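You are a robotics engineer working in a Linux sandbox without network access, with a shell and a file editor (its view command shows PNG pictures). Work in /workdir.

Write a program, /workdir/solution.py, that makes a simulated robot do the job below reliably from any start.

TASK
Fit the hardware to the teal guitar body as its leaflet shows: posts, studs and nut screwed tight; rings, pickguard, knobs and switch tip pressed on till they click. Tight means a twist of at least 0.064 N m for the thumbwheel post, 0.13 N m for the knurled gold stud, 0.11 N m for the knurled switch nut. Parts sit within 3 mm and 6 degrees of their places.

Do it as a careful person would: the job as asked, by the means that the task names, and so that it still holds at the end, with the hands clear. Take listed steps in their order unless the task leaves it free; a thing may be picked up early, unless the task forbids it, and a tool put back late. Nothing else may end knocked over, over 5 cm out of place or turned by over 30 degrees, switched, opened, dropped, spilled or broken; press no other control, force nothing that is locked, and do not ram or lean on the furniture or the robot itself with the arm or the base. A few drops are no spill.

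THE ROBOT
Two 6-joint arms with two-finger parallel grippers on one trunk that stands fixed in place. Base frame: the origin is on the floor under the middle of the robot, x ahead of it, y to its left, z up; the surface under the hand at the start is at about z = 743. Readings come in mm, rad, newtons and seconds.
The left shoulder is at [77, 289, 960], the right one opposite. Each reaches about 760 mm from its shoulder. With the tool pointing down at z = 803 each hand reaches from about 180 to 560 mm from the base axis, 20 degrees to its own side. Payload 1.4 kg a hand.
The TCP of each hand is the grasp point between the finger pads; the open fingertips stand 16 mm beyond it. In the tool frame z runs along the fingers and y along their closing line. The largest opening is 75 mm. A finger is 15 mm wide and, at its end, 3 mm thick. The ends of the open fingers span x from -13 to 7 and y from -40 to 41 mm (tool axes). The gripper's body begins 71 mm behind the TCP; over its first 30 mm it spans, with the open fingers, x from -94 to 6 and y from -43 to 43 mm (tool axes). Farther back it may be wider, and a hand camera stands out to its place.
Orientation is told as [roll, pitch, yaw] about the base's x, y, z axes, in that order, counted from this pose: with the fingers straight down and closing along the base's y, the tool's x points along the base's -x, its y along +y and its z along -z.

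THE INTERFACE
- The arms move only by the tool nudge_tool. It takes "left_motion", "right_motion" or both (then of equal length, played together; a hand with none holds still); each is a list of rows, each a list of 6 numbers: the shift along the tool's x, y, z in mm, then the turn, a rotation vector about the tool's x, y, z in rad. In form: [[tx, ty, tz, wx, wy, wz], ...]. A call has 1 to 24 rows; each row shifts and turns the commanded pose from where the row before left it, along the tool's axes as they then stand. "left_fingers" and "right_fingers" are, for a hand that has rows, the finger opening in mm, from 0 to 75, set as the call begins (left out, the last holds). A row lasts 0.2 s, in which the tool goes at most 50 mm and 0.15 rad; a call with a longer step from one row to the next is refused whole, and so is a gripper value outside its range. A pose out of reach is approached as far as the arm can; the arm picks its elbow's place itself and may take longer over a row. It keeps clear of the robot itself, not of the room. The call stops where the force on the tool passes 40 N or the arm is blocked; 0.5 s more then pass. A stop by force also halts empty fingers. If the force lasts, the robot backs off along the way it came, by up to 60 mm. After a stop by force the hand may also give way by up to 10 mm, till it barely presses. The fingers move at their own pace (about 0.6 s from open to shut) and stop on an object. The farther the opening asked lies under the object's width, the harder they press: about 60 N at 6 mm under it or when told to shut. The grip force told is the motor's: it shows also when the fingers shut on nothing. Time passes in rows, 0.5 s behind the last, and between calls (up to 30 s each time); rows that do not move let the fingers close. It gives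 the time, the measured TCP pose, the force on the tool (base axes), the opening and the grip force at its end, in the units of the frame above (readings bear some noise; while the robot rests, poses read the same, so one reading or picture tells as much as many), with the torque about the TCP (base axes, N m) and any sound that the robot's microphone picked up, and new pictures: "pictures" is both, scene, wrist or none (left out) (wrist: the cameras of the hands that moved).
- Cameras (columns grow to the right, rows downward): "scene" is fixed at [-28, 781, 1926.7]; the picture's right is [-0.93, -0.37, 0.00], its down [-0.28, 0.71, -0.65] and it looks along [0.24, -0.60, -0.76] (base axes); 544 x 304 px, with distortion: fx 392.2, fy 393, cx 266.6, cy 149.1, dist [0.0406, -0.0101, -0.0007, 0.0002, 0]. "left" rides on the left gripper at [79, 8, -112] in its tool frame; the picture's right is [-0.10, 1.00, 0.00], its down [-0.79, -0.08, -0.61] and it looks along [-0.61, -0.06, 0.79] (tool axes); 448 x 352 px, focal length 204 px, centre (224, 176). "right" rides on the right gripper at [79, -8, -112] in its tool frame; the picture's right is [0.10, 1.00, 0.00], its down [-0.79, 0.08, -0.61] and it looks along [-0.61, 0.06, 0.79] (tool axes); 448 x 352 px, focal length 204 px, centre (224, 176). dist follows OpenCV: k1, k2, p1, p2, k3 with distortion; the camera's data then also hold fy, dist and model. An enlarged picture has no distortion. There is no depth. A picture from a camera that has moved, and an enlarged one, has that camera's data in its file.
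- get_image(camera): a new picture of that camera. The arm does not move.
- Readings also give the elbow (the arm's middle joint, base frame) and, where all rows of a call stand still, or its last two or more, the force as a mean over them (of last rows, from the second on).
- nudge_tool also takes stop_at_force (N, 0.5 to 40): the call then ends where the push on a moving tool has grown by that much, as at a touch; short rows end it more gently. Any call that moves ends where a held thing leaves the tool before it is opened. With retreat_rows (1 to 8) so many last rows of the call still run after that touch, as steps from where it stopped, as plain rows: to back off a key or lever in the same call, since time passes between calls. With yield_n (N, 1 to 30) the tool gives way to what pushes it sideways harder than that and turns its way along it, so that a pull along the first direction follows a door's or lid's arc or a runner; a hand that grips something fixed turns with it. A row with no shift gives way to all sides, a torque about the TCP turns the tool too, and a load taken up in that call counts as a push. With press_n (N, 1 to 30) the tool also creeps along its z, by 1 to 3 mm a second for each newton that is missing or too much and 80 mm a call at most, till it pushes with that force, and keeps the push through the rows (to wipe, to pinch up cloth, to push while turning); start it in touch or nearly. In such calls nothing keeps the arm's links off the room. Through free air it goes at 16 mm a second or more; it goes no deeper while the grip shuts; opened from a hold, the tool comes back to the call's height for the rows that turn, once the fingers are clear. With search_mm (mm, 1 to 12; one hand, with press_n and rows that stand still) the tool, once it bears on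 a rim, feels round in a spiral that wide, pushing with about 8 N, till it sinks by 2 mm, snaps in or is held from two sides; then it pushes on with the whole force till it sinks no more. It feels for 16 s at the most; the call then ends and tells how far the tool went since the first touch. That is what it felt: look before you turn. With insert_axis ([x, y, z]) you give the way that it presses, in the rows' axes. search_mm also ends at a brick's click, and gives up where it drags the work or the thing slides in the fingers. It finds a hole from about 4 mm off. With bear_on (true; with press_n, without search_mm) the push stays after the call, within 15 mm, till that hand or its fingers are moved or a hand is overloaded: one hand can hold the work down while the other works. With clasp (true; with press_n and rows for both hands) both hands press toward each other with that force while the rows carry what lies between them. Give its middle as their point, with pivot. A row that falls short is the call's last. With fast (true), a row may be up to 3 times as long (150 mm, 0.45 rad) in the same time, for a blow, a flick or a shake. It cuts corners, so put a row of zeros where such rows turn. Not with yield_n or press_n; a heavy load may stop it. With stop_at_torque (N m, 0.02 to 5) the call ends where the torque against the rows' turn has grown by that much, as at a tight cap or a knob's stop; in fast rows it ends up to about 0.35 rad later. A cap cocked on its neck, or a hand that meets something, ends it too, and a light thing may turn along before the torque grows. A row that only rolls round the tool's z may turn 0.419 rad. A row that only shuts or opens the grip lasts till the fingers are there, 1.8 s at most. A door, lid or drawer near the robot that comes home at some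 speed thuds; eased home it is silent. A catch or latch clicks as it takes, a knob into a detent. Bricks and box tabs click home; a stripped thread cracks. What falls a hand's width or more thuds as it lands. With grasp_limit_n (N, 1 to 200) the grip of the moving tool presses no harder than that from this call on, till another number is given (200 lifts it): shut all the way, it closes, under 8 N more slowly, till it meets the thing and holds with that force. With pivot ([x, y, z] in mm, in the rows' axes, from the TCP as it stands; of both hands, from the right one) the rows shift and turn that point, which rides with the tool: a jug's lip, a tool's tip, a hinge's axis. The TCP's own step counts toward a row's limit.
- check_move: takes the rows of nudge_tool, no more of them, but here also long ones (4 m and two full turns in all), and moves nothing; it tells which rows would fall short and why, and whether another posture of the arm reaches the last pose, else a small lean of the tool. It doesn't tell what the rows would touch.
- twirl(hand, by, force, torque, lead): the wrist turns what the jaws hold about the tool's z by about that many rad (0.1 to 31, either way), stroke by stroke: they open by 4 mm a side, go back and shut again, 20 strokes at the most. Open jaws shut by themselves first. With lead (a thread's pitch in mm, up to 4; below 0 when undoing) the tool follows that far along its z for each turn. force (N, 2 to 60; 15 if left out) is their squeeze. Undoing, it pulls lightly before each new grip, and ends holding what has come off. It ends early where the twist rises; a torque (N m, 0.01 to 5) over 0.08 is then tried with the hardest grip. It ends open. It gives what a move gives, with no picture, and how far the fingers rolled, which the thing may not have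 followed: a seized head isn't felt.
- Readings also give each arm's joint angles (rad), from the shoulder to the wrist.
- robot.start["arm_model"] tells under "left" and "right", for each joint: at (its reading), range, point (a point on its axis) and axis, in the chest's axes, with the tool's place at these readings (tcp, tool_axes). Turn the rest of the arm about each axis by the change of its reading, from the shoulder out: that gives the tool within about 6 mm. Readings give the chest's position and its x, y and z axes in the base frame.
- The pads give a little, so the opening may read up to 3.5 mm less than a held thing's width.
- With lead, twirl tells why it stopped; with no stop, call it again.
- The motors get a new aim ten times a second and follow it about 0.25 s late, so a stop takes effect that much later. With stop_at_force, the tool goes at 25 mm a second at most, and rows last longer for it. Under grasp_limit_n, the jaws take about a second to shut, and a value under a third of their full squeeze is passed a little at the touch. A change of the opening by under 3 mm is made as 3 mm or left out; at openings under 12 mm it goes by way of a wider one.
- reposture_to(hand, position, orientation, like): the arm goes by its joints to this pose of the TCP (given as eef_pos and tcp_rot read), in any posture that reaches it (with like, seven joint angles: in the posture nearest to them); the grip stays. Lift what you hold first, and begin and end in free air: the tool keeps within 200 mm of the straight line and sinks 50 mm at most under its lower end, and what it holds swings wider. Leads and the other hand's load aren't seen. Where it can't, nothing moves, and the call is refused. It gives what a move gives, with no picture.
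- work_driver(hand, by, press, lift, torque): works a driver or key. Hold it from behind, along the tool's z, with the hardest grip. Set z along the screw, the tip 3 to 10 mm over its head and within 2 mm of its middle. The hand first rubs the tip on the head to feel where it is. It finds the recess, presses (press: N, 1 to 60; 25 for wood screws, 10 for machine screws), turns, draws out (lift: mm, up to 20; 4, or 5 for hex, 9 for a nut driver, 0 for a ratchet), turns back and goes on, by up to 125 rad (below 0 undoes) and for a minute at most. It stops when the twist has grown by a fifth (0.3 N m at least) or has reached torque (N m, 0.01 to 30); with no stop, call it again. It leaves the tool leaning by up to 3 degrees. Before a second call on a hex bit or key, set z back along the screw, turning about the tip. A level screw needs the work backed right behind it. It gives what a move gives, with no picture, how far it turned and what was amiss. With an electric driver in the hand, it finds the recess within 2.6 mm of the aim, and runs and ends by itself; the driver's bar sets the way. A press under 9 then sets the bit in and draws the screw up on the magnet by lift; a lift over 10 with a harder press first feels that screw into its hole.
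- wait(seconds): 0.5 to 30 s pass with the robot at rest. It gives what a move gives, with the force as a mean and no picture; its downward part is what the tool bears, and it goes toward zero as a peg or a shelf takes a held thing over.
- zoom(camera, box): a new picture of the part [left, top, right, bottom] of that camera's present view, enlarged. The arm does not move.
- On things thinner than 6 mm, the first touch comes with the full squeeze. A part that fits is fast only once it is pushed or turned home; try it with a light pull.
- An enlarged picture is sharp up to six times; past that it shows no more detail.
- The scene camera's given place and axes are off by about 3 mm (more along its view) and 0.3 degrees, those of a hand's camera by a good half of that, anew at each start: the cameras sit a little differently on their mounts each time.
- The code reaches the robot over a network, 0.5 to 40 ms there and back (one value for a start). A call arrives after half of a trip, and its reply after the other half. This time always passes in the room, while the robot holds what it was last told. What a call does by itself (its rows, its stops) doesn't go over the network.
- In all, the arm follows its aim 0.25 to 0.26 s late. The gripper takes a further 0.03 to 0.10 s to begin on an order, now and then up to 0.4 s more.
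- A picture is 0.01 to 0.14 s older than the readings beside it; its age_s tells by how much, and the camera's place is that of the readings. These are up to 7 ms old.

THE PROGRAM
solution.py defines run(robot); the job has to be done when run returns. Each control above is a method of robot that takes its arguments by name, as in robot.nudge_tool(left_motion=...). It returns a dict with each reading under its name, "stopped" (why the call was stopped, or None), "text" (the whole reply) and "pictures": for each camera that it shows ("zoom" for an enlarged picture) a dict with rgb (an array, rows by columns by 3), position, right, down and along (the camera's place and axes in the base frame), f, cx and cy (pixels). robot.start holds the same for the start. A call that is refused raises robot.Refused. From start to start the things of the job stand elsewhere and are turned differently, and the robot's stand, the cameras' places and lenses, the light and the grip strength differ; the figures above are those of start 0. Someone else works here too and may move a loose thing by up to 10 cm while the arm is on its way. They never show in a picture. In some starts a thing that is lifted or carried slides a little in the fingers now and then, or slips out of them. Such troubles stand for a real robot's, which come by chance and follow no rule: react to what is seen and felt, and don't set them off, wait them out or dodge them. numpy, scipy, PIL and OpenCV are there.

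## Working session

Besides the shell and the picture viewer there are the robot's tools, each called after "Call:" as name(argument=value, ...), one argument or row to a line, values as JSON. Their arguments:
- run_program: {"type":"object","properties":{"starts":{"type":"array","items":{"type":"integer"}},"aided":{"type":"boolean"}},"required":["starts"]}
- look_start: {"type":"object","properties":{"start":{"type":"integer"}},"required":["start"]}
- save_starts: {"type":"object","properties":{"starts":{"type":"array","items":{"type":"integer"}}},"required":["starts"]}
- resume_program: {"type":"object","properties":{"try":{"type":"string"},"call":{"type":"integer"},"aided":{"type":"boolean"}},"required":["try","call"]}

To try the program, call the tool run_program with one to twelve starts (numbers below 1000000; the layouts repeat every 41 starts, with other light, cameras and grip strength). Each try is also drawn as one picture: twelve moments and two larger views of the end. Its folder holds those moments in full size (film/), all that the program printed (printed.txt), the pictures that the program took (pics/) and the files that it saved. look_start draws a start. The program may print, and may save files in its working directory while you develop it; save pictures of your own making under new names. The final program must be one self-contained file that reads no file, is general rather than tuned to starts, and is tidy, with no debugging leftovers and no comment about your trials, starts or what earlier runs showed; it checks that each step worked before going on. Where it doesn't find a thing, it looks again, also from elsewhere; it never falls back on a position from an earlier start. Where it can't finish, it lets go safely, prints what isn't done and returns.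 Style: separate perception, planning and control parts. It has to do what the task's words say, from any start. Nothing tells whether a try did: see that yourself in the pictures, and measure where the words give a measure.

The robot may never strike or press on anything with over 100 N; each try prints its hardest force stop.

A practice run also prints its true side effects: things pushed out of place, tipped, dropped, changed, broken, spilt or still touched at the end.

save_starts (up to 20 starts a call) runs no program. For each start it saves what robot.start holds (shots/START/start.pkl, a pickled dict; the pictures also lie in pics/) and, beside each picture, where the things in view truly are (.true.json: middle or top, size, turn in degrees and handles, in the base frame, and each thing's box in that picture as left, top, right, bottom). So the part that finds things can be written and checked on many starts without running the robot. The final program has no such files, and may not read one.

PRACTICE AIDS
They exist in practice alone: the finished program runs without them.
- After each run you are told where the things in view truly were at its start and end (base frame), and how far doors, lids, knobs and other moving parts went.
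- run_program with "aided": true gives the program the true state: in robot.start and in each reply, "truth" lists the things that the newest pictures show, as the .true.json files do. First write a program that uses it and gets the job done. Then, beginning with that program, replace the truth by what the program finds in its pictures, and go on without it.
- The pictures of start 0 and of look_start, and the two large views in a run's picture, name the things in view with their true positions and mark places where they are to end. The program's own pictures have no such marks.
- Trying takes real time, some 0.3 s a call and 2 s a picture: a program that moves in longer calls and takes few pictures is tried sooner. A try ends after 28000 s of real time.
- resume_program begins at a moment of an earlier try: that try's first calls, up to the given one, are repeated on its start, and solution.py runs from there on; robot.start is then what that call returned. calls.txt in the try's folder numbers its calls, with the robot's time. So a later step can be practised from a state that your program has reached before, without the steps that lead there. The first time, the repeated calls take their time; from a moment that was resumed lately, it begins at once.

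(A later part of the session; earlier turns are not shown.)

```bash
cd /workdir; cat src/70_survey.py src/90_job.py
```

```text
# =====================================================================================================
# CONTROL 2: moving about the bench, and looking it over
# =====================================================================================================

class Robot:
    """Both arms and the bench. One arm works at a time, while the other is parked."""

    def __init__(self, robot):
        self.arms = self.left, self.right = [Arm(robot, side) for side in ("left", "right")]
        self.bench = None

    def travel(self, arm, goal, opening=None):
        for other in self.arms:
            if other is not arm:
                self.park(other)
        self.move(arm, goal, opening)

    def park(self, arm):
        beside_body = -310 if self.bench is None else np.clip(self.bench.body[1, 3] - 260, -480, -310)
        pose = hand_pose([270, 450 if arm is self.left else beside_body, 980])
        if length(origin(arm.tool) - origin(pose)) > 30:
            self.move(arm, pose)

    def move(self, arm, goal, opening=None):
        if arm.adrift:
            arm.synchronise()
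        relief = Relief(np.full(GRID_SIZE, BODY_LEVEL)) if self.bench is None else self.bench.relief(arm.held)
        load = np.zeros((0, 3)) if arm.held is None else apply(arm.grip, arm.held.kind.shape.corners)
        widest = max(arm.opening, opening or 0)
        arm.follow(route(arm, goal, relief, load, widest, 30 if arm.held is None else 22), opening, rest=2)
        arm.synchronise()


class Surveyor:
    """Finds the body, the errors of the arms and the parts."""

    CALIBRATION_VIEWS = [(0, 0, 290, 0, 0.1), (40, 40, 190, -1.4, 0), (-40, -50, 190, -0.7, 0.4),
                         (-40, 40, 180, 0, -0.2), (30, -30, 250, 0.7, 0.4), (0, 30, 190, 1.4, 0)]

    def __init__(self, robot):
        self.robot = robot
        self.views = {arm: [] for arm in robot.arms}
        self.overviews = 0

    def note_view(self, arm, sighting, picture):
        self.views[arm].append((arm.links, inverse(sighting.pose) @ picture.camera))
        body, errors = fit_arms(self.views)
        for each in errors:
            each.errors = errors[each]
        return body

    def first_sight(self):
        for arm, eye in ((self.robot.right, (250, -170, 1110)), (self.robot.left, (250, 60, 1110)),
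                         (self.robot.right, (350, -220, 1130))):
            self.robot.travel(arm, viewpoint(arm, np.array(eye), 0, 0.05))
            picture = arm.picture()
            sighting = find_body(picture)
            if sighting.support > 0.55:
                return self.note_view(arm, sighting, picture)
        raise Trouble("the guitar body is not to be seen")

    def calibrate(self):
        for arm in self.robot.arms:
            arm.mount = fit_mount(arm.picture_of(apply(arm.tool, fingers_shape(75).edges[:, :3]), 6), arm.mount, arm.opening)
        body = self.first_sight()
        for arm, along in ((self.robot.right, -20), (self.robot.left, -130)):
            for x, y, distance, roll, tilt in self.CALIBRATION_VIEWS:
                middle = apply(body, [along + x, y, 0])
                yaw = np.arctan2(*(middle - arm.base)[1::-1]) + roll
                eye = apply(hand_pose(middle, yaw, tilt), distance * VIEWING_LINE)
                self.robot.travel(arm, viewpoint(arm, eye, yaw, tilt))
                picture = arm.picture((VIEW[0] / 2, 0), 1.3)
                sighting = match_body(body, picture, 40)
                if sighting.support < 0.55:
                    sighting = find_body(picture)
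                say(arm.side, 'cal', sighting.support, origin(sighting.pose) - origin(body))  #D
                if sighting.support > 0.55:
                    body = self.note_view(arm, sighting, picture)
            if len(self.views[arm]) < 3:
                raise Trouble(f"the {arm.side} camera does not see the body")
        self.robot.bench = Bench(body)

    def overview(self, relief=None):
        """Pictures of the table on both sides of the body, each time from somewhat other places."""
        robot, bench = self.robot, self.robot.bench
        x, y = bench.body[:2, 3] + [(0, 0), (35, -30), (-25, 35)][self.overviews % 3]
        self.overviews += 1
        pictures = []
        for arm, *eye, yaw, tilt in [(robot.left, x, y + 230, 1.5, 0.1), (robot.left, x - 20, y + 420, 0, 0.25),
                                     (robot.left, x, y + 600, -1.5, 0.1), (robot.left, 200, y + 420, 0, 0),
                                     (robot.right, x, y - 130, -1.5, 0.1), (robot.right, x - 20, y - 300, 0, 0.25),
                                     (robot.right, 200, y - 300, 0, 0)]:
            robot.travel(arm, viewpoint(arm, np.r_[eye, bench.table + 350], yaw, tilt, relief), 75)
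            pictures.append(arm.panorama())
            keep('survey', pictures[-1], G=bench.body, side=arm.side)  #D
        return pictures

    def look_over(self):
        pictures = self.overview()
        self.robot.bench.take_stock(pictures)
        self.robot.bench.chart(pictures)

    def face(self, place, distance, roll=0.0):
        """Bring the nearer camera to where it has a place well in view; return its arm."""
        arm = nearest_of(self.robot.arms, place)
        self.robot.travel(arm, facing(arm, place, distance, roll, self.robot.bench.relief()), 75)
        return arm

    def look_at_body(self):
        bench = self.robot.bench
        picture = self.face(apply(bench.body, -30 * X), 330).picture()
        sighting = match_body(bench.body, picture, 40)
        if sighting.support < 0.45:
            sighting = find_body(picture)
        say('body again', sighting.support, six(inverse(bench.body) @ sighting.pose))  #D
        if sighting.support > 0.45:
            bench.move_body(upright(sighting.pose))

    def check_on(self, part):
        """See whether a part is still where it was; if it is not, look for it."""
        if part.pose is not None:
            with suppress(Trouble):
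                return sight_part(self.face(part.middle, 230), self.robot.bench, part, 18, least=0.55)
            self.robot.bench.doubts.append((part.kind, part.middle))
            del part.misses[-1:]
        self.look_for(part)

    def look_for(self, part):
        """Find a part again: first round the place where it was, from several sides, then all over the bench."""
        bench, pictures = self.robot.bench, []
        place, part.pose = None if part.pose is None else np.r_[part.middle[:2], bench.table], None
        for distance, roll, least in () if place is None else ((330, 0, 0.7), (400, 1.3, 0.65), (400, -1.3, 0.6)):
            with suppress(Trouble):
                pictures.append(self.face(place, distance, roll).panorama())
                keep('again', pictures[-1], G=bench.body)  #D
                bench.take_stock(pictures, least, on_body=True)
            if part.pose is not None:
                return
        pictures += self.overview(bench.relief())
        for each in bench.parts:
            if each.seat is None and not each.fast:
                each.pose = None
        bench.take_stock(pictures, on_body=True)
        bench.chart(pictures)
        if part.pose is None:
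            raise Trouble(f"a {part.kind.name} is nowhere to be seen")
# =====================================================================================================
# THE JOB: the leaflet's steps, each checked and, if need be, tried again
# =====================================================================================================

ATTEMPTS = 10
MISHAPS = Trouble, ValueError, cv2.error    # a fit to a poor picture may also break down in its arithmetic


def lies_on(upper, lower):
    """Whether a loose part rests on another."""
    if upper is lower or upper.pose is None or upper.seat is not None or upper.fast or upper.middle[2] < lower.middle[2] - 2:
        return False
    outlines = [cv2.convexHull(np.float32(part.corners[:, :2])) for part in (upper, lower)]
    return cv2.intersectConvexConvex(*outlines)[0] > 25 and (lean(upper.pose) > lean(lower.pose) + 0.1
                                                             or upper.middle[2] > lower.middle[2] + 2)


class Fitter:
    def __init__(self, robot):
        self.robot = Robot(robot)
        self.surveyor = Surveyor(self.robot)
        self.done, self.in_hand = 0, None

    @property
    def bench(self):
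        return self.robot.bench

    def work(self):
        self.surveyor.calibrate()
        self.surveyor.look_over()
        for kind, seat in STEPS:
            self.do_step(kind, seat)
            self.done += 1

    def do_step(self, kind, seat):
        if kind is STUD and not self.clamped:    # both studs go in before one is turned, to keep the tailpiece in place
            self.persist(self.set_in, STUD, dict(STEPS)[STUD])
        height = self.persist(self.fit_part, kind, seat)
        if kind is STUD and height > 0.6:
            self.bed_tailpiece()

    def persist(self, action, kind, seat):
        """Do something with a part of a kind and a seat; after trouble, look again and try anew."""
        failures = {part: 0 for part in self.bench.parts if part.kind is kind and part.seat is None}
        for attempt in range(ATTEMPTS):
            part = min(failures, key=lambda each: self.reluctance(each, seat) + 1000 * (failures[each] // 3))
            try:
                if attempt and kind is STUD:
                    self.check_tailpiece()
                return action(part, seat)
            except MISHAPS as trouble:
                print(f"Trying again: {trouble}.")
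                say('TROUBLE', trouble, [(f.name, f.lineno) for f in __import__('traceback').extract_tb(trouble.__traceback__)][1:])  #D
                failures[part] += 1
                self.recover()
        raise Trouble(f"a {kind.name} could not be fitted")

    def distance(self, part, seat):
        return length((part.middle - origin(self.bench.body @ seat))[:2])

    def reluctance(self, part, seat):
        """Of parts that are alike, the one that is in the seat already comes first, then one that lies free and near."""
        if part.pose is None:
            return 900
        for kind, other in STEPS:
            if kind is part.kind and self.distance(part, other) < 12:
                return -np.inf if other is seat else np.inf
        return self.distance(part, seat) + 400 * any(lies_on(other, part) for other in self.bench.parts)

    def in_seat(self, part, seat, highest):
        """Whether a part is on its seat's axis, upright, and not higher over it than it may be."""
        offset, kind = inverse(self.bench.body @ seat) @ part.pose, part.kind
        askew = abs(wrap(heading(offset), 2 * np.pi / kind.folds)) * kind.shape.radius if kind.folds else 0
        return length(offset[:2, 3]) + askew < part.leeway and -5 < offset[2, 3] < highest and lean(offset) < 0.1

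    def looks_seated(self, part, seat):
        """Whether a first look, or else both of two more from other sides, show a part in its seat."""
        def agrees(roll):
            Hand(self.robot, self.surveyor.face(part.middle, 230, roll), part).look(seat, 4)
            return self.in_seat(part, seat, part.kind.caught)

        return agrees(0) or (agrees(1.2) and agrees(-1.2))

    def set_in(self, part, seat):
        """Put a part into its seat, unless it is there already; one that clicks is pressed home."""
        kind, self.in_hand = part.kind, part
        if part.pose is None:
            self.surveyor.look_for(part)
        seated = self.distance(part, seat) < 20 and self.looks_seated(part, seat)
        part.fast = part.fast and self.distance(part, seat) < 8
        if not part.fast and (kind.clicks or kind in HUMBUCKERS or not seated):
            hand = self.fetch(part, seat)
            turned = hand.bring(seat)
            try:
                hand.insert(turned)
            finally:
                part.fast = kind.clicks and hand.arm.clicked
            hand.let_go()
            hand.look(turned, 3)
        if not self.in_seat(part, seat, kind.caught if kind.torque else part.leeway):
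            raise Trouble(f"the {kind.name} is not in its seat")

    def tighten(self, part, seat):
        """A stud that still stands high is first turned with the fingers over the tailpiece, where they have more room."""
        self.in_hand, part.fast = part, True
        for rise in (5, 0) if part.kind is STUD and not self.in_seat(part, seat, 4.5) else (0,):
            sweep = best_sweep(self.robot.arms, rise, self.bench, part, seat)
            hand = Hand(self.robot, sweep.arm, part)
            say('sweep', sweep.arm.side, rise, sweep.tilt, sweep.ahead, sweep.first - sweep.last)  #D
            hand.screw(seat, sweep)
        hand.look(seat, 3)
        if not self.in_seat(part, seat, part.leeway):
            raise Trouble(f"the {part.kind.name} is not screwed home")

    def fit_part(self, part, seat):
        """Put a part into its seat and make it fast; tell how high over the seat it seems to be."""
        self.set_in(part, seat)
        if part.kind is STUD:
            self.check_tailpiece()
        if part.kind.torque:
            self.tighten(part, seat)
        height = (inverse(self.bench.body @ seat) @ part.pose)[2, 3]
        self.bench.set_seat(part, seat)
        return height

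    @property
    def clamped(self):
        return any(part.kind is STUD and part.fast for part in self.bench.parts)

    def reopen(self, kind):
        """Take the fitted parts of a kind as not yet done; tell their seats."""
        fitted = {part: part.seat for part in self.bench.parts if part.kind is kind and part.seat is not None}
        for part in fitted:
            self.bench.set_seat(part, None)
        return list(fitted.values())

    def check_tailpiece(self):
        """Till a stud clamps it, the tailpiece lies on two low bushings and is easily knocked off them."""
        if not self.clamped:
            self.reopen(TAILPIECE)
            self.persist(self.fit_part, TAILPIECE, dict(STEPS)[TAILPIECE])

    def bed_tailpiece(self):
        """A stud that is tight too high clamps the tailpiece on top of its bushings: ease the studs and jog it down."""
        seats = self.reopen(STUD)
        for seat in seats:
            self.persist(self.slacken, STUD, seat)
        self.persist(self.jog, TAILPIECE, *self.reopen(TAILPIECE))
        for seat in seats:
            self.persist(self.fit_part, STUD, seat)

    def slacken(self, part, seat):
        self.in_hand, sweep = part, best_sweep(self.robot.arms, 0, self.bench, part, seat)
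        Hand(self.robot, sweep.arm, part).slacken(seat, sweep)

    def jog(self, part, seat):
        move = self.approach(part, seat)
        if move is not None:
            hand = Hand(self.robot, move.arm, part)
            hand.seize(move.grasp, move.width)
            turned = seat @ turn(Z * np.pi * round(heading(hand.look(seat, 3)) / np.pi))
            hand.rub(turned, part.kind.entries[0])
            hand.press(turned, 7)
            hand.let_go()
        self.bench.set_seat(part, seat)

    def fetch(self, part, seat):
        """Get a part into a hand that can fit it or, with no seat given, only out of the way."""
        for other in self.bench.parts:
            if seat is not None and lies_on(other, part):
                self.fetch(other, None)
        for _ in range(7):
            move = self.approach(part, seat)
            if move is None:
                self.draw_nearer(part)
                continue
            hand = Hand(self.robot, move.arm, part)
            hand.take(move.grasp, move.width)
            if not move.last:
                hand.put_down(move.target)
            if move.last or seat is None:
                return hand
        raise Trouble(f"the {part.kind.name} does not get to its place")

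    def draw_nearer(self, part):
        before = part.middle
        way = Hand(self.robot, nearest_of(self.robot.arms, before), part).draw_nearer()
        self.surveyor.look_for(part)
        part.snags = part.snags + [unit(way)] if (part.middle - before) @ unit(way) < 2.5 else []

    def approach(self, part, seat):
        """Plan a part's next move and go there, till what is seen from close by bears the plan out."""
        self.in_hand, before = part, None
        for _ in range(3):
            move = next_move(self.bench, self.robot.arms, part, None if seat is None else self.bench.body @ seat)
            if move is None or (before is not None and move.like(before)):
                break
            Hand(self.robot, move.arm, part).approach(move.grasp, move.width)
            before = move
        return move

    def free_hands(self):
        """Put down or let go of whatever is held, and lift the hands clear."""
        for arm in self.robot.arms:
            hand = arm.held and Hand(self.robot, arm, arm.held)
            if hand and not hand.part.fast and not arm.empty:
                with suppress(Trouble):
                    arm.relax(3)
                    hand.lift(35)
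                    hand.put_down(spare_place(self.bench, arm))
            with suppress(Trouble):
                if arm.held:
                    hand.let_go()
                elif arm.tool[2, 3] < BODY_LEVEL + 60:
                    arm.relax(3, opening=arm.opening + 8)
                    arm.glide(within_reach(arm, arm.tool, 40), 8)

    def recover(self):
        self.free_hands()
        with suppress(*MISHAPS):
            self.surveyor.look_at_body()
            self.surveyor.check_on(self.in_hand)

    def stand_clear(self):
        self.free_hands()
        for arm in self.robot.arms:
            with suppress(Trouble):
                self.robot.park(arm)


def run(robot):
    fitter = Fitter(robot)
    try:
        fitter.work()
        print("All the hardware is fitted.")
    except MISHAPS as trouble:
        print(f"Stopping: {trouble}.")
        print("Not done:", ", ".join(kind.name for kind, _ in STEPS[fitter.done:]))
    finally:
        fitter.stand_clear()
```

```bash
cd /workdir; cat src/37_parts.py src/40_bench.py
```

```text
# =====================================================================================================
# PERCEPTION 3: finding the parts
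# =====================================================================================================

# For each colour, its range in redness, blueness and brightness (logarithms, against the table's green).
COLOUR_RANGES = np.array([
    [(-0.08, 0.08), (-0.14, 0.09), (-1.5, 0.6)], [(0.20, 0.37), (-0.17, 0.07), (-0.3, 2)],
    [(0.33, 0.53), (-2.0, -0.42), (-1.3, 2)], [(0.54, 2.0), (-2.0, -0.35), (-1.3, 2)],
    [(0.15, 0.34), (0.04, 0.30), (-4, -0.45)], [(0.15, 0.33), (0.05, 0.30), (-0.1, 2)],
    [(-3, -0.12), (0.10, 2), (-2, 2)]], np.float32)
COLOUR_BLUR = np.array([0.05, 0.08, 0.25], np.float32)


class Palette:
    """Tells colours apart in one picture, whose cast and exposure it takes from the green table."""

    def __init__(self, picture):
        shades = self.shades(picture.pyramid[2].reshape(-1, 3))
        green = (np.abs(shades[:, :2] + [0.2, 0.24]) < [0.11, 0.15]).all(1)
        usual = np.array([-0.18, -0.23, np.log(125)], np.float32)
        self.green = np.median(shades[green], axis=0) if green.mean() > 0.06 else usual

    @staticmethod
    def shades(rgb):
        return np.concatenate([chroma(rgb), np.log(np.float32(rgb[..., 1:2]) + 8)], -1)

    def __call__(self, rgb):
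        """How well each pixel goes with each colour, from 0 to 1."""
        shades = (self.shades(rgb) - self.green)[..., None, :]
        beyond = (shades - np.clip(shades, COLOUR_RANGES[..., 0], COLOUR_RANGES[..., 1])) / COLOUR_BLUR
        likeness = np.exp(-(beyond ** 2).sum(-1))
        likeness[..., CREAM] = np.maximum(likeness[..., CREAM], 0.8 * (rgb[..., :2].min(-1) > 235))
        return likeness


class Find:
    """A part as seen in a picture; form tells how well its edges agree, merit how well both edges and colours do."""

    def __init__(self, kind, sighting, picture, palette, screens=()):
        self.kind, self.pose, self.support = kind, sighting.pose, sighting.support
        self.middle = apply(self.pose, kind.shape.middle)
        spots, colours = kind.shape.patches_from(self.pose, picture.eye, [*screens, *picture.hand])
        shown = picture.shows(spots)
        share = sighting.seen / max(kind.shape.outline_from(self.pose, picture.eye)[2].sum(), 1)
        self.hue = 0.6
        if shown.sum() > 2:
            likeness = palette(sample(picture.smooth, picture.project(spots[shown])))
            self.hue = likeness[np.arange(len(likeness)), colours[shown]].mean()
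        self.evidence, outline = sighting.evidence(picture.eye)
        self.form = min(self.support, 0.55 + self.evidence / outline) * min(0.5 + share / 1.6, 1)
        self.merit = self.form * (0.55 + 0.45 * min(self.hue / 0.8, 1))


def resting(kind, place, yaw=0.0, tipped=0.0):
    """The pose of a part that rests on a level surface, its middle over a place on it."""
    pose = turn(Z * yaw) @ turn(Y * tipped)
    return shift(place - np.r_[apply(pose, kind.shape.middle)[:2], apply(pose, kind.shape.corners)[:, 2].min()]) @ pose


def locate(kind, guesses, picture, palette, reach, loose, screens=(), tries=1):
    """The best fit of a part from guesses that may be off by reach (mm) across the view."""
    shape = kind.shape
    middle = apply(guesses[0], shape.middle)
    if picture.depth(middle) < 40:
        return Find(kind, Sighting(guesses[0]), picture, palette)
    grain = 0.35 + shape.radius / 55
    coarse, fine = (picture.toward(middle, shape.radius + reach + 4, per_px) for per_px in (grain, grain / 2))
    field, colours = EdgeField(coarse, 1), palette(coarse.rgb)
    slid = sorted((field.slide(shape, guess, screens, reach, colours) for guess in guesses), key=lambda s: -s[0])
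    finds = []
    for _, guess in slid[:tries]:
        sighting = fit(shape, guess, [fine], screens, loose, (6, 3, 2))
        if picture.f / picture.depth(middle) > 2.5 / grain:
            sharp = fit(shape, sighting.pose, [picture], screens, loose, (4, 3), anchor=guess)
            sighting.pose = sharp.pose
        finds.append(Find(kind, sighting, picture, palette, screens))
    return max(finds, key=lambda find: find.merit)


def variations(kind, pose, yaws=(), leans=()):
    """A pose, and others turned about the vertical or leaning all ways."""
    middle = apply(pose, kind.shape.middle)
    turns = [Z * yaw * sign for yaw in yaws for sign in (-1, 1) if kind.folds or lean(pose) > 0.2]
    turns += [np.r_[way, 0] for angle in leans for way in circle(angle, sides=8)]
    return [pose] + [turn_about(middle, vector) @ pose for vector in turns]


def clearly_better(find, other):
    return find.evidence > other.evidence + 0.12 * abs(other.evidence) + 2


def at_rest(find, picture, level, screens, tipped):
    """The best fit, in the direction of a find, of the same part resting on a level, tipped by an angle."""
    kind = find.kind
    rise = apply(resting(kind, 0 * Z, 0, tipped), kind.shape.middle)[2]
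    place = picture.on_level(picture.project(find.middle), level + rise) - Z * rise
    count = 2 if kind.folds and tipped else 20 if 0 < tipped < 3 else 1
    yaws = np.arctan2(-find.pose[0, 1], find.pose[1, 1]) + np.arange(count) * 2 * np.pi / count
    guesses = [resting(kind, place, yaw, tipped) for yaw in yaws]
    return locate(kind, guesses, picture, Palette(picture), 10, (3, 0.1 if tipped else (0.015, 0.015, 0.1)), screens, 2)


def best_attitude(find, picture, level, screens):
    """A part is taken to rest on the level, and much as it was found, unless the picture clearly tells otherwise."""
    angles = sorted([0, *find.kind.lying], key=lambda tipped: abs(tipped - lean(find.pose)))
    usual, *others = [at_rest(find, picture, level, screens, tipped) for tipped in angles]
    say('  attitude', [(round(lean(r.pose), 1), round(r.support, 2), round(max(r.evidence, -999))) for r in (find, usual, *others)])  #D
    for rival in (max(others, key=lambda each: each.evidence, default=usual), find):
        usual = rival if clearly_better(rival, usual) else usual
    return usual


def stencil(kind, pose, per_px):
    """A part's shadow from above as a filter that answers 1 to its colour within and none around."""
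    size = 2 * int((kind.shape.radius + 8) / per_px) + 1
    mask = np.zeros((size, size), np.uint8)
    for solid in kind.shape.solids:
        corners = apply(pose, solid.corners)[:, :2] * [1, -1] / per_px + size // 2
        cv2.fillConvexPoly(mask, cv2.convexHull(np.int32(corners.round())), 1)
    if kind.shape.bore and lean(pose) < 0.1:
        cv2.circle(mask, (size // 2,) * 2, int(kind.shape.bore / per_px), 0, -1)
    rim = cv2.dilate(mask, None, iterations=3) - cv2.dilate(mask, None)
    return np.float32(mask / mask.sum() - 0.7 * rim / rim.sum())


def likely_places(kind, view, paint, allowed, level, tipped):
    """Poses at which the view from above has a patch of paint with a part's outline."""
    per_px = (view.eye[2] - level) / view.f
    steps = 1 if not (kind.folds or tipped) else 12 if not kind.folds else 32
    yaws = (np.arange(steps) * 2 * np.pi / steps)[:steps // (kind.folds or 1)]
    scores = np.array([cv2.filter2D(paint, -1, stencil(kind, resting(kind, 0 * Z, yaw, tipped), per_px)) for yaw in yaws])
    best, poses = np.float32(scores.max(0) * allowed), []
    rise = apply(resting(kind, 0 * Z, 0, tipped), kind.shape.middle)[2] * 1.2
    ways = (0, np.pi) if kind.folds and 0 < tipped < 3 else (0,)
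    for _ in range(8):
        _, score, _, (column, row) = cv2.minMaxLoc(best)
        if score < 0.27:
            break
        place = view.on_level([column + 0.5, row + 0.5], level + rise) - Z * rise
        poses += [resting(kind, place, yaws[scores[:, row, column].argmax()] + way, tipped) for way in ways]
        cv2.circle(best, (column, row), int(0.75 * kind.shape.radius / per_px + 3), 0, -1)
    return poses


def search(kinds, picture, level, wanted, screens=(), toppled=False):
    """All that looks like one of these parts on a level; wanted tells for places on it whether to look there."""
    palette = Palette(picture)
    corners = picture.on_level([(0, 0), (1, 0), (0, 1), (1, 1)] * picture.size, level)
    corners = np.clip(corners, [100, -900, level], [950, 900, level])
    view = picture.from_above((corners.min(0) + corners.max(0)) / 2, np.ptp(corners, axis=0)[:2] / 2 + 10, 2.0)
    colours = palette(view.rgb)
    allowed = view.filled & wanted(view.on_level(np.dstack(np.meshgrid(*map(np.arange, view.size))), level))
    strange = (1 - colours[..., [GREEN, TEAL]].max(-1)) * view.without(screens)
    finds = []
    for kind in kinds:
        paint = np.float32(np.maximum(colours[..., kind.colours].max(-1), 0.8 * toppled * strange) * view.filled)
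        for tipped in [0, *kind.lying] if toppled else [0]:
            for pose in likely_places(kind, view, paint, allowed, level, tipped):
                guesses = variations(kind, pose, (0.06, 0.12, 0.2) if kind.folds else (0.25, 0.5, np.pi / 2, np.pi),
                                     (0.3, 0.6) if toppled and not tipped else ())
                if kind is PICKGUARD:
                    guesses += [shift(unit(picture.eye - origin(pose)) * 15) @ guess for guess in guesses]
                finds.append(locate(kind, guesses, picture, palette, 5 + kind.shape.radius / 6,
                                    ((6, 6, 2), 0.2 if toppled else (0.015, 0.015, 0.2)), screens, 1 + toppled))
    return [find for find in finds if find.merit > 0.45]
# =====================================================================================================
# PERCEPTION 4: what lies where on the bench, and how high things stand there
# =====================================================================================================

CELL, GRID_CORNER, GRID_SIZE = 2.0, np.array([-60.0, -860.0]), np.array([500, 880])
GRID = GRID_CORNER + CELL * np.dstack(np.meshgrid(*map(np.arange, GRID_SIZE), indexing="ij"))
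BLOCK_HEIGHT, CLUTTER_HEIGHT, TALL = 13.5, 28.0, 600.0
STAND_SLOPE = 2.0     # the leaflets' stands, behind the body and to its left, lean back
MAT = oblong(470, 340, x=-38)
TRUNK, TRUNK_TOP = (GRID[..., 0] < 166) & (np.abs(GRID[..., 1]) < 460), 860.0


def cells(points):
    index = np.clip(np.rint((points[..., :2] - GRID_CORNER) / CELL), 0, GRID_SIZE - 1).astype(np.int32)
    return index[..., 0], index[..., 1]


def disc(radius):
    return cv2.getStructuringElement(cv2.MORPH_ELLIPSE, (2 * round(radius / CELL) + 1,) * 2)


def laid_on(pose, outline):
    return apply(pose, np.c_[outline, np.zeros(len(outline))])


def footprint(outline):
    return cv2.fillPoly(np.zeros(GRID_SIZE, np.uint8), [np.stack(cells(outline)[::-1], 1)], 1) > 0


def grown(mask, radius):
    return cv2.distanceTransform(np.uint8(~mask), cv2.DIST_L2, 5) * CELL <= radius


def shrunk(mask, radius):
    return ~grown(~mask, radius)


def squared_off(mask):
    """Each patch filled out to its least rectangle, since a part that lies against a thing hides some of it."""
    outlines = cv2.findContours(np.uint8(mask), cv2.RETR_EXTERNAL, cv2.CHAIN_APPROX_SIMPLE)[0]
    filled = np.uint8(mask)
    for outline in outlines:
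        cv2.fillConvexPoly(filled, np.int32(cv2.boxPoints(cv2.minAreaRect(outline)).round()), 1)
    return filled > 0


class Relief:
    """Heights on the grid."""

    def __init__(self, heights, solids=()):
        heights = np.float32(heights).copy()
        for solid in solids:
            corners = np.stack(cells(solid.corners)[::-1], 1)
            low, high = corners.min(0), corners.max(0) + 1
            window = heights[low[1]:high[1], low[0]:high[0]]
            top = cv2.fillConvexPoly(np.zeros_like(window), cv2.convexHull(corners - low), solid.corners[:, 2].max())
            np.maximum(window, top, out=window)
        self.maps = {0: heights}

    def widened(self, margin):
        if margin not in self.maps:
            self.maps[margin] = cv2.dilate(self.maps[0], disc(margin))
        return self.maps[margin]

    def clearance(self, points, margin):
        """How high a set of points is over everything within a margin of them."""
        return (points[..., 2] - self.widened(margin)[cells(points)]).min(-1)


class Part:
    """One piece of hardware. It has no pose while it is not known where it is, and a seat once it is fitted."""

    def __init__(self, kind, pose=None):
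        self.kind, self.pose, self.seat = kind, pose, None
        self.fast = False    # clicked on or in its thread: not to be pulled at
        self.misses = []     # the grasps that have failed on it as it lies
        self.snags = []      # the directions in which it would not slide

    @property
    def middle(self):
        return apply(self.pose, self.kind.shape.middle)

    @property
    def leeway(self):
        """How far (mm) it may seem to be from its seat; one that is fast can only seem so."""
        return 4.0 if self.fast else 2.7

    @property
    def corners(self):
        return apply(self.pose, self.kind.shape.corners)

    @property
    def solids(self):
        return [] if self.pose is None else self.kind.shape.placed(self.pose)


def overlap(a, b):
    """Whether two parts or finds cannot both be where they seem to be."""
    small, large = sorted((a, b), key=lambda thing: thing.kind.shape.radius)
    if large.kind is RING and small.kind.shape.radius < 25:
        return False
    outline = cv2.convexHull(np.float32(apply(large.pose, large.kind.shape.corners)[:, :2]))[:, 0]
    return inside(outline, small.middle) > -2


def assign(parts, finds, least):
    """Give parts the poses of the finds that suit them best, taken all together."""
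    places = []
    for find in sorted(finds, key=lambda f: -f.merit - 0.003 * f.kind.shape.radius):
        place = next((place for place in places if overlap(place[0], find)), None)
        if place is None:
            places.append([find])
        elif find.kind.shape.radius > 0.6 * place[0].kind.shape.radius:
            place.append(find)
    options = [[[find for find in place if find.kind is part.kind] for place in places] for part in parts]
    scores = np.array([[sum(w * find.merit for w, find in zip((1, 0.1), fitting)) for fitting in row] for row in options])
    for row, column in zip(*linear_sum_assignment(np.maximum(scores.reshape(len(parts), -1), least), maximize=True)):
        if scores[row, column] > least:
            parts[row].pose = options[row][column][0].pose
            say('  assigned', parts[row].kind.name, scores[row, column], parts[row].middle, lean(parts[row].pose))  #D


class Bench:
    """All that is known of the workplace."""

    def __init__(self, body):
        self.body, self.table = body, body[2, 3] - BODY_HEIGHT
        self.parts = [Part(kind) for kind, _ in STEPS]
        self.doubts = []    # kinds, and places where they were thought to be and then not seen
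        self.green, self.rack = np.zeros(GRID_SIZE, bool), []
        self.ground = np.full(GRID_SIZE, self.table + CLUTTER_HEIGHT)
        self.remodel()

    @property
    def missing(self):
        return [part for part in self.parts if part.pose is None]

    def solids(self, without=None):
        return [solid for part in self.parts if part is not without for solid in part.solids]

    def around(self, part, place, radius=70):
        """The solids near a place, other than a part's own."""
        solids = self.solids(part) + BODY.placed(self.body) + [BODY_SLAB.moved(self.body)]
        return [solid for solid in solids if length(solid.middle - place) < radius + solid.radius]

    def beside(self, part):
        """The solids near a part that rise above its foot."""
        foot = part.corners[:, 2].min()
        return [s for s in self.around(part, part.middle, part.kind.shape.radius + 12) if s.corners[:, 2].max() > foot + 2.5]

    def body_top(self):
        return footprint(laid_on(self.body, body_rim()))

    def level_at(self, place):
        """The height of the body's top or, beside it, of the table."""
        x, y, _ = apply(inverse(self.body), place)
        return self.body[2, 3] if inside(BODY_RIM, (x, y)) > 0 else self.table

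    def move_body(self, pose):
        """Correct the body's pose, and with it that of all that is on the body."""
        for part in self.parts:
            if part.pose is not None and self.level_at(part.middle) > self.table:
                part.pose = pose @ inverse(self.body) @ part.pose
        self.body = pose

    def set_seat(self, part, seat):
        part.seat, part.pose = seat, part.pose if seat is None else self.body @ seat
        self.remodel()

    def remodel(self):
        """A fitted part that is fast is a landmark on the body; one with some play only hides what is behind it."""
        self.guitar = Shape().add(BODY, np.eye(4))
        for part in self.parts:
            if part.seat is not None and part.fast:
                self.guitar.add(part.kind.shape, part.seat)
            elif part.seat is not None:
                self.guitar.solids += part.kind.shape.placed(part.seat)

    def take_stock(self, pictures, least=0.5, on_body=False):
        """Look for the missing parts: first standing as they should, then lying any way."""
        top = self.body_top()
        areas = [(self.table, ~top & (GRID[..., 0] > 150) & (GRID[..., 0] < 830))] + [(self.body[2, 3], top)] * on_body
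        finds = []
        for toppled, enough in ((False, 0.72), (True, least)):
            kinds = list(dict.fromkeys(part.kind for part in self.missing))
            if not kinds:
                return
            for picture, (level, area) in product(pictures, areas):
                for find in search(kinds, copy(picture), level, lambda at, area=area: area[cells(at)], self.solids(), toppled):
                    find.merit -= 0.08 * sum(kind is find.kind and length(place - find.middle) < 15 for kind, place in self.doubts)
                    finds.append(find)
            assign(self.missing, [find for find in finds if self.is_news(find)], enough)

    def is_news(self, find):
        """Whether a find is more than another view of a part that is known."""
        for part in self.parts:
            if part.pose is not None and (overlap(find, part) or (part.seat is not None and length(find.middle - part.middle) < 20)):
                size = find.kind.shape.radius / part.kind.shape.radius
                if find.merit < 0.63 or not (size > 2 or (size < 0.5 and find.middle[2] > part.middle[2] + 4)):
                    return False
        return True

    def chart(self, pictures):
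        """Work out the heights of everything but the guitar and its parts, from where the table is not bare."""
        points, covered = np.dstack([GRID, np.full(GRID_SIZE, self.table)]), np.zeros(GRID_SIZE, bool)
        for picture in pictures:
            pixels = np.clip(picture.project(points), -1e4, 1e4) / 4
            seen = picture.shows(points) & (sample(picture.clear, pixels) > 0.5)
            green = sample(np.float32(Palette(picture)(picture.pyramid[2])[..., GREEN]), pixels) > 0.3
            self.green |= seen & green
            covered |= seen & ~green & (sample(picture.clear_of(self.solids()), pixels) > 0.5)
        self.rack = self.rack or find_rack(self.body, pictures, self.solids())
        known = Relief(np.full(GRID_SIZE, self.table), self.rack)
        bare = grown(shrunk(self.green, 4), 4) | footprint(laid_on(self.body, MAT)) | (known.widened(8) > self.table + 1)
        tall = grown(shrunk(~bare, 48), 64) & ~bare & (Relief(np.zeros(GRID_SIZE), self.solids()).widened(2) == 0)
        near, far = cells(np.array([[150, 0], [340, 0]]))[0]
        table_begins = near + (~tall[near:far]).argmax(0)
        before_table = (np.arange(GRID_SIZE[0])[:, None] < table_begins) & (~tall[near:far]).any(0)
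        things = grown(shrunk(covered & ~bare & ~tall, 3), 3)
        things |= squared_off(things) & ~bare
        _, labels, boxes, _ = cv2.connectedComponentsWithStats(np.uint8(grown(things, 10)))
        heights = np.where(boxes[:, 2:4].max(1) * CELL > 160, BLOCK_HEIGHT, CLUTTER_HEIGHT)[labels]
        set_back = GRID[..., 0] - np.maximum.accumulate(np.where(tall, -TALL, GRID[..., 0]))
        leaning = np.where(GRID[..., 1] > self.body[1, 3] - 250, np.minimum(CLUTTER_HEIGHT + STAND_SLOPE * set_back, TALL), TALL)
        self.ground = known.widened(0) + np.select([before_table, tall, things], [0, leaning, heights], 0)

    def relief(self, without=None):
        heights = self.ground.copy()
        heights[self.body_top()] = self.body[2, 3]
        heights[TRUNK] = TRUNK_TOP
        return Relief(heights, BODY.placed(self.body) + self.solids(without))

    def free_spots(self, part):
        """Places, some way apart, on the table or the body's top where a part can be put down with room round it."""
        heights = self.relief(part).widened(0)
        top = self.body_top() & ~footprint(laid_on(self.body, oblong(330, 96, x=5)))
        table = shrunk(grown(shrunk(self.green, 4), 34), 30)    # with the places that parts hid
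        flat = (table & (heights < self.table + 0.5)) | (shrunk(top, 4) & (heights < self.body[2, 3] + 0.5))
        room = cv2.distanceTransform(np.uint8(flat), cv2.DIST_L2, 5) * CELL - part.kind.shape.radius
        room = np.where((GRID[..., 0] < 620) & (np.abs(GRID[..., 1]) < 620), np.minimum(room, 30), 0)
        spots = []
        while room.max() > 6:
            cell = np.unravel_index(room.argmax(), room.shape)
            spots.append(np.r_[GRID[cell], heights[cell]])
            cv2.circle(room, (int(cell[1]), int(cell[0])), int(55 / CELL), 0, -1)
        return spots
```

```bash
cd /workdir; cat dev/d108.py dev/d110.py dev/m.sh dev/pick.py; ls runs | tail -15; ls runs/037_start22 | head -30; cat dev/spy.py
```

```text
from d104 import *; from plot import *
RUNS={int(r.split('start')[1]):r for r in sorted(os.listdir('/workdir/runs')) if r[:3] in('033','034','035')}
def first(st):
    run=RUNS[st];k=min(int(re.findall(r'state_(\d+)',f)[0]) for f in glob.glob(f'/workdir/runs/{run}/state_*.pkl'))
    f=f'/workdir/v/survey{st}.pkl'
    if not os.path.exists(f): pickle.dump([d for d in load(f'/workdir/runs/{run}/pics.pkl') if d['tag']=='survey'][:7],open(f,'wb'))
    F=restore(None,run,k)
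    for p in F.bench.parts: p.__dict__.setdefault('snags',[])
    return F,[unpack(d['pic']) for d in pickle.load(open(f,'rb'))]
def rack(L=200,W=64,H=5.5,ribs=(-60.5,-.5,58,82),top=13.5):
    s = Shape(2).loft(oblong(L, W), [(0, 0), (0, H)])
    for x in ribs: s.loft(oblong(6,44,x=x),[(0,H),(0,top)])
    for g in (-1,1): s.mark(circle(3.2,94*g,26*g,12),H+.5)
    return s
if __name__=='__main__':
  R=rack();ims=[]
  for st in range(20):
    F,P=first(st);b=F.bench;g=b.body@shift(326,118,-45);out=[]
    for p in P[4:6]:
        fld=EdgeField(p,100/p.f)
        sc,q=max((fld.slide(R,g@turn(Z*y),b.solids(),15) for y in(-.03,0,.03)),key=lambda s:s[0])
        s=fit(R,q,[p],b.solids(),((6,6,2),(.015,.015,.1)),(12,8,4,3));out.append((s.support,s.pose))
        if st in(3,10,16,17): ims.append(cv2.resize(draw(p.toward(origin(s.pose),120,.4),[(R,s.pose)],b.solids()),(450,450)))
    pg=next(p for p in b.parts if p.kind is PICKGUARD)
    say(st,*[x for sup,T in out for x in(sup,six(inverse(g)@T)[[0,1,2,5]])],six(inverse(out[1][1])@pg.pose)[[0,1,2,5]])
  save(ims,4)
from d108 import *
import lib
for st in map(int,sys.argv[1:]):
    F,P=first(st);b=F.bench;old=[(p.kind,p.middle,lean(p.pose)) for p in b.parts if p.pose is not None]
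    L=[];lib.say=lambda*a:L.append(a);n=Bench(b.body);t=time.time();n.take_stock(P)
    d=[(min([(length(m-p.middle),abs(l-lean(p.pose))) for k,m,l in old if k is p.kind],default=(99,9)),p.kind.name) for p in n.parts if p.pose is not None]
    print(st,round(time.time()-t),'miss',[p.kind.name for p in n.missing],20-len(old),'diff',[(round(a),round(l,1),k) for (a,l),k in d if a>4 or l>.2],'low',[(a[1],round(float(a[2]),2)) for a in sorted(L,key=lambda a:a[2])[:2]],flush=True)
#!/bin/bash
# m.sh run include-regex [from] [to] [width]
cat /workdir/runs/$1/notes.txt | awk -v a=${3:-0} -v b=${4:-99999} '{n=substr($1,2)+0; if(substr($1,1,1)=="[")m=n; if(m>=a&&m<=b)print}' | grep -E "$2" | sed -E 's/ +/ /g; s/\[ /[/g; s/([0-9]\.[0-9])[0-9]/\1/g; s/\.0\b//g' | cut -c1-${5:-150}
"""pick.py W run:n[:R] ... : nearest kept picture at or before call n; R = half-size mm (0 = whole)"""
from spy import *; from plot import *
W=int(sys.argv[1]);ims=[];lab=[];C={}
for a in sys.argv[2:]:
    run,n,*R=a.split(':');run=run if '_' in run else os.environ['RUN']+'_start'+run
    D=C.setdefault(run,None) or load(f'/workdir/runs/{run}/pics.pkl');C[run]=D
    d=[d for d in D if d['n']<=int(n) and (R==['0'] or 'kind' in d)][-1];p=unpack(d['pic']);it=[]
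    if 'kind' in d:
        sh=KINDS[d['kind']].shape;r=float(R[0]) if R else sh.radius*1.1+9;it=[(sh,d['pose'])]
        if r: p=p.toward(apply(d['pose'],sh.middle),r,2*r/W)
    elif d['tag']=='body': it=[(BODY,d['pose'])]
    ims.append(draw(p,[] if os.environ.get('RAW') else it,k=W/p.size[0]));lab.append('%s:%d'%(run.split('start')[1],d['n']))
save(ims,max(1,min(len(ims),1500//W)),labels=lab)
036_start6
036_start7
036_start8
037_start12
037_start13
037_start20
037_start21
037_start22
037_start23
037_start24
037_start25
037_start26
037_start27
037_start28
037_start5
calls.pkl
calls.txt
film
film.png
notes.txt
pics
pics.pkl
printed.txt
solution.py
state_1024.pkl
state_1101.pkl
state_1143.pkl
state_1208.pkl
state_1252.pkl
state_126.pkl
state_1302.pkl
state_1350.pkl
state_1395.pkl
state_1444.pkl
state_231.pkl
state_3057.pkl
state_339.pkl
state_411.pkl
state_655.pkl
state_828.pkl
state_865.pkl
state_904.pkl
state_958.pkl
"""dev wrapper: logs calls and pictures of the run into its folder"""
import lib
from lib import *
CAP=[3600,62]
class Spy:
    def __init__(s,robot):
        s._r=robot;s.start=robot.start;s.Refused=robot.Refused;s.n=0;s.T={};s.t0=time.time();s.last=robot.start;s.t=0;s.truth=robot.start.get('truth')
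        s.out=open('notes.txt','w');s.calls=open('calls.pkl','wb');s.pics=open('pics.pkl','wb');s.np=0;lib.SPY=s
    def say(s,*a): print('[%d %.0fs]'%(s.n,s.t),*[round(x,2) if isinstance(x,float) else x for x in a],file=s.out,flush=True)
    def __getattr__(s,name):
        def call(**kw):
            t=time.time();s.n+=1
            if s.n>CAP[0] or time.time()-s.t0>CAP[1]*60: raise SystemError('cap')
            try: r=getattr(s._r,name)(**kw)
            except s.Refused as e: s.say('REFUSED',name,e);raise
            dt=time.time()-t;e=s.T.setdefault(name,[0,0]);e[0]+=1;e[1]+=dt;s.last=r;s.t=r.get('t',s.t);s.truth=r.get('truth') or s.truth
            pickle.dump((s.n,name,kw,dt,{k:v for k,v in r.items() if k not in('pictures','text')}),s.calls)
            odd={k:v for k,v in r.items() if not k.startswith(('left_','right_','chest')) and k not in('t','text','pictures','truth','taken') and 'joints allow' not in k and 'f, cx' not in k and 'stops so far' not in k and v is not None}
            if odd and name!='check_move': s.say('   >>',name,odd)
            return r
        return call
    def done(s):
        s.say('real %.0f cpu %.0f'%(time.time()-s.t0,time.process_time()),{k:(v[0],round(v[1])) for k,v in s.T.items()});s.calls.close();s.pics.close()
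def load(f):
    o=[];f=open(f,'rb')
    while 1:
        try:o.append(pickle.load(f))
        except Exception: return o

class _P(pickle.Pickler):
    def persistent_id(s,o): return 'robot' if isinstance(o,Spy) else o.name if isinstance(o,Kind) else None
def checkpoint(R,tag):
    _P(open(f'state_{lib.SPY.n}.pkl','wb')).dump(R);say('CHECKPOINT',tag,lib.SPY.n)
def restore(spy,run,n):
    class U(pickle.Unpickler):
        def persistent_load(s,i): return spy if i=='robot' else KINDS[i]
    R=U(open(f'/workdir/runs/{run}/state_{n}.pkl','rb')).load()
    if spy: spy.n=n
    return R
def truth(name): return [(t['centre'],t.get('tilt'),t.get('yaw'),t['foot_top_z']) for t in lib.SPY.truth or [] if name in t['name']]
```

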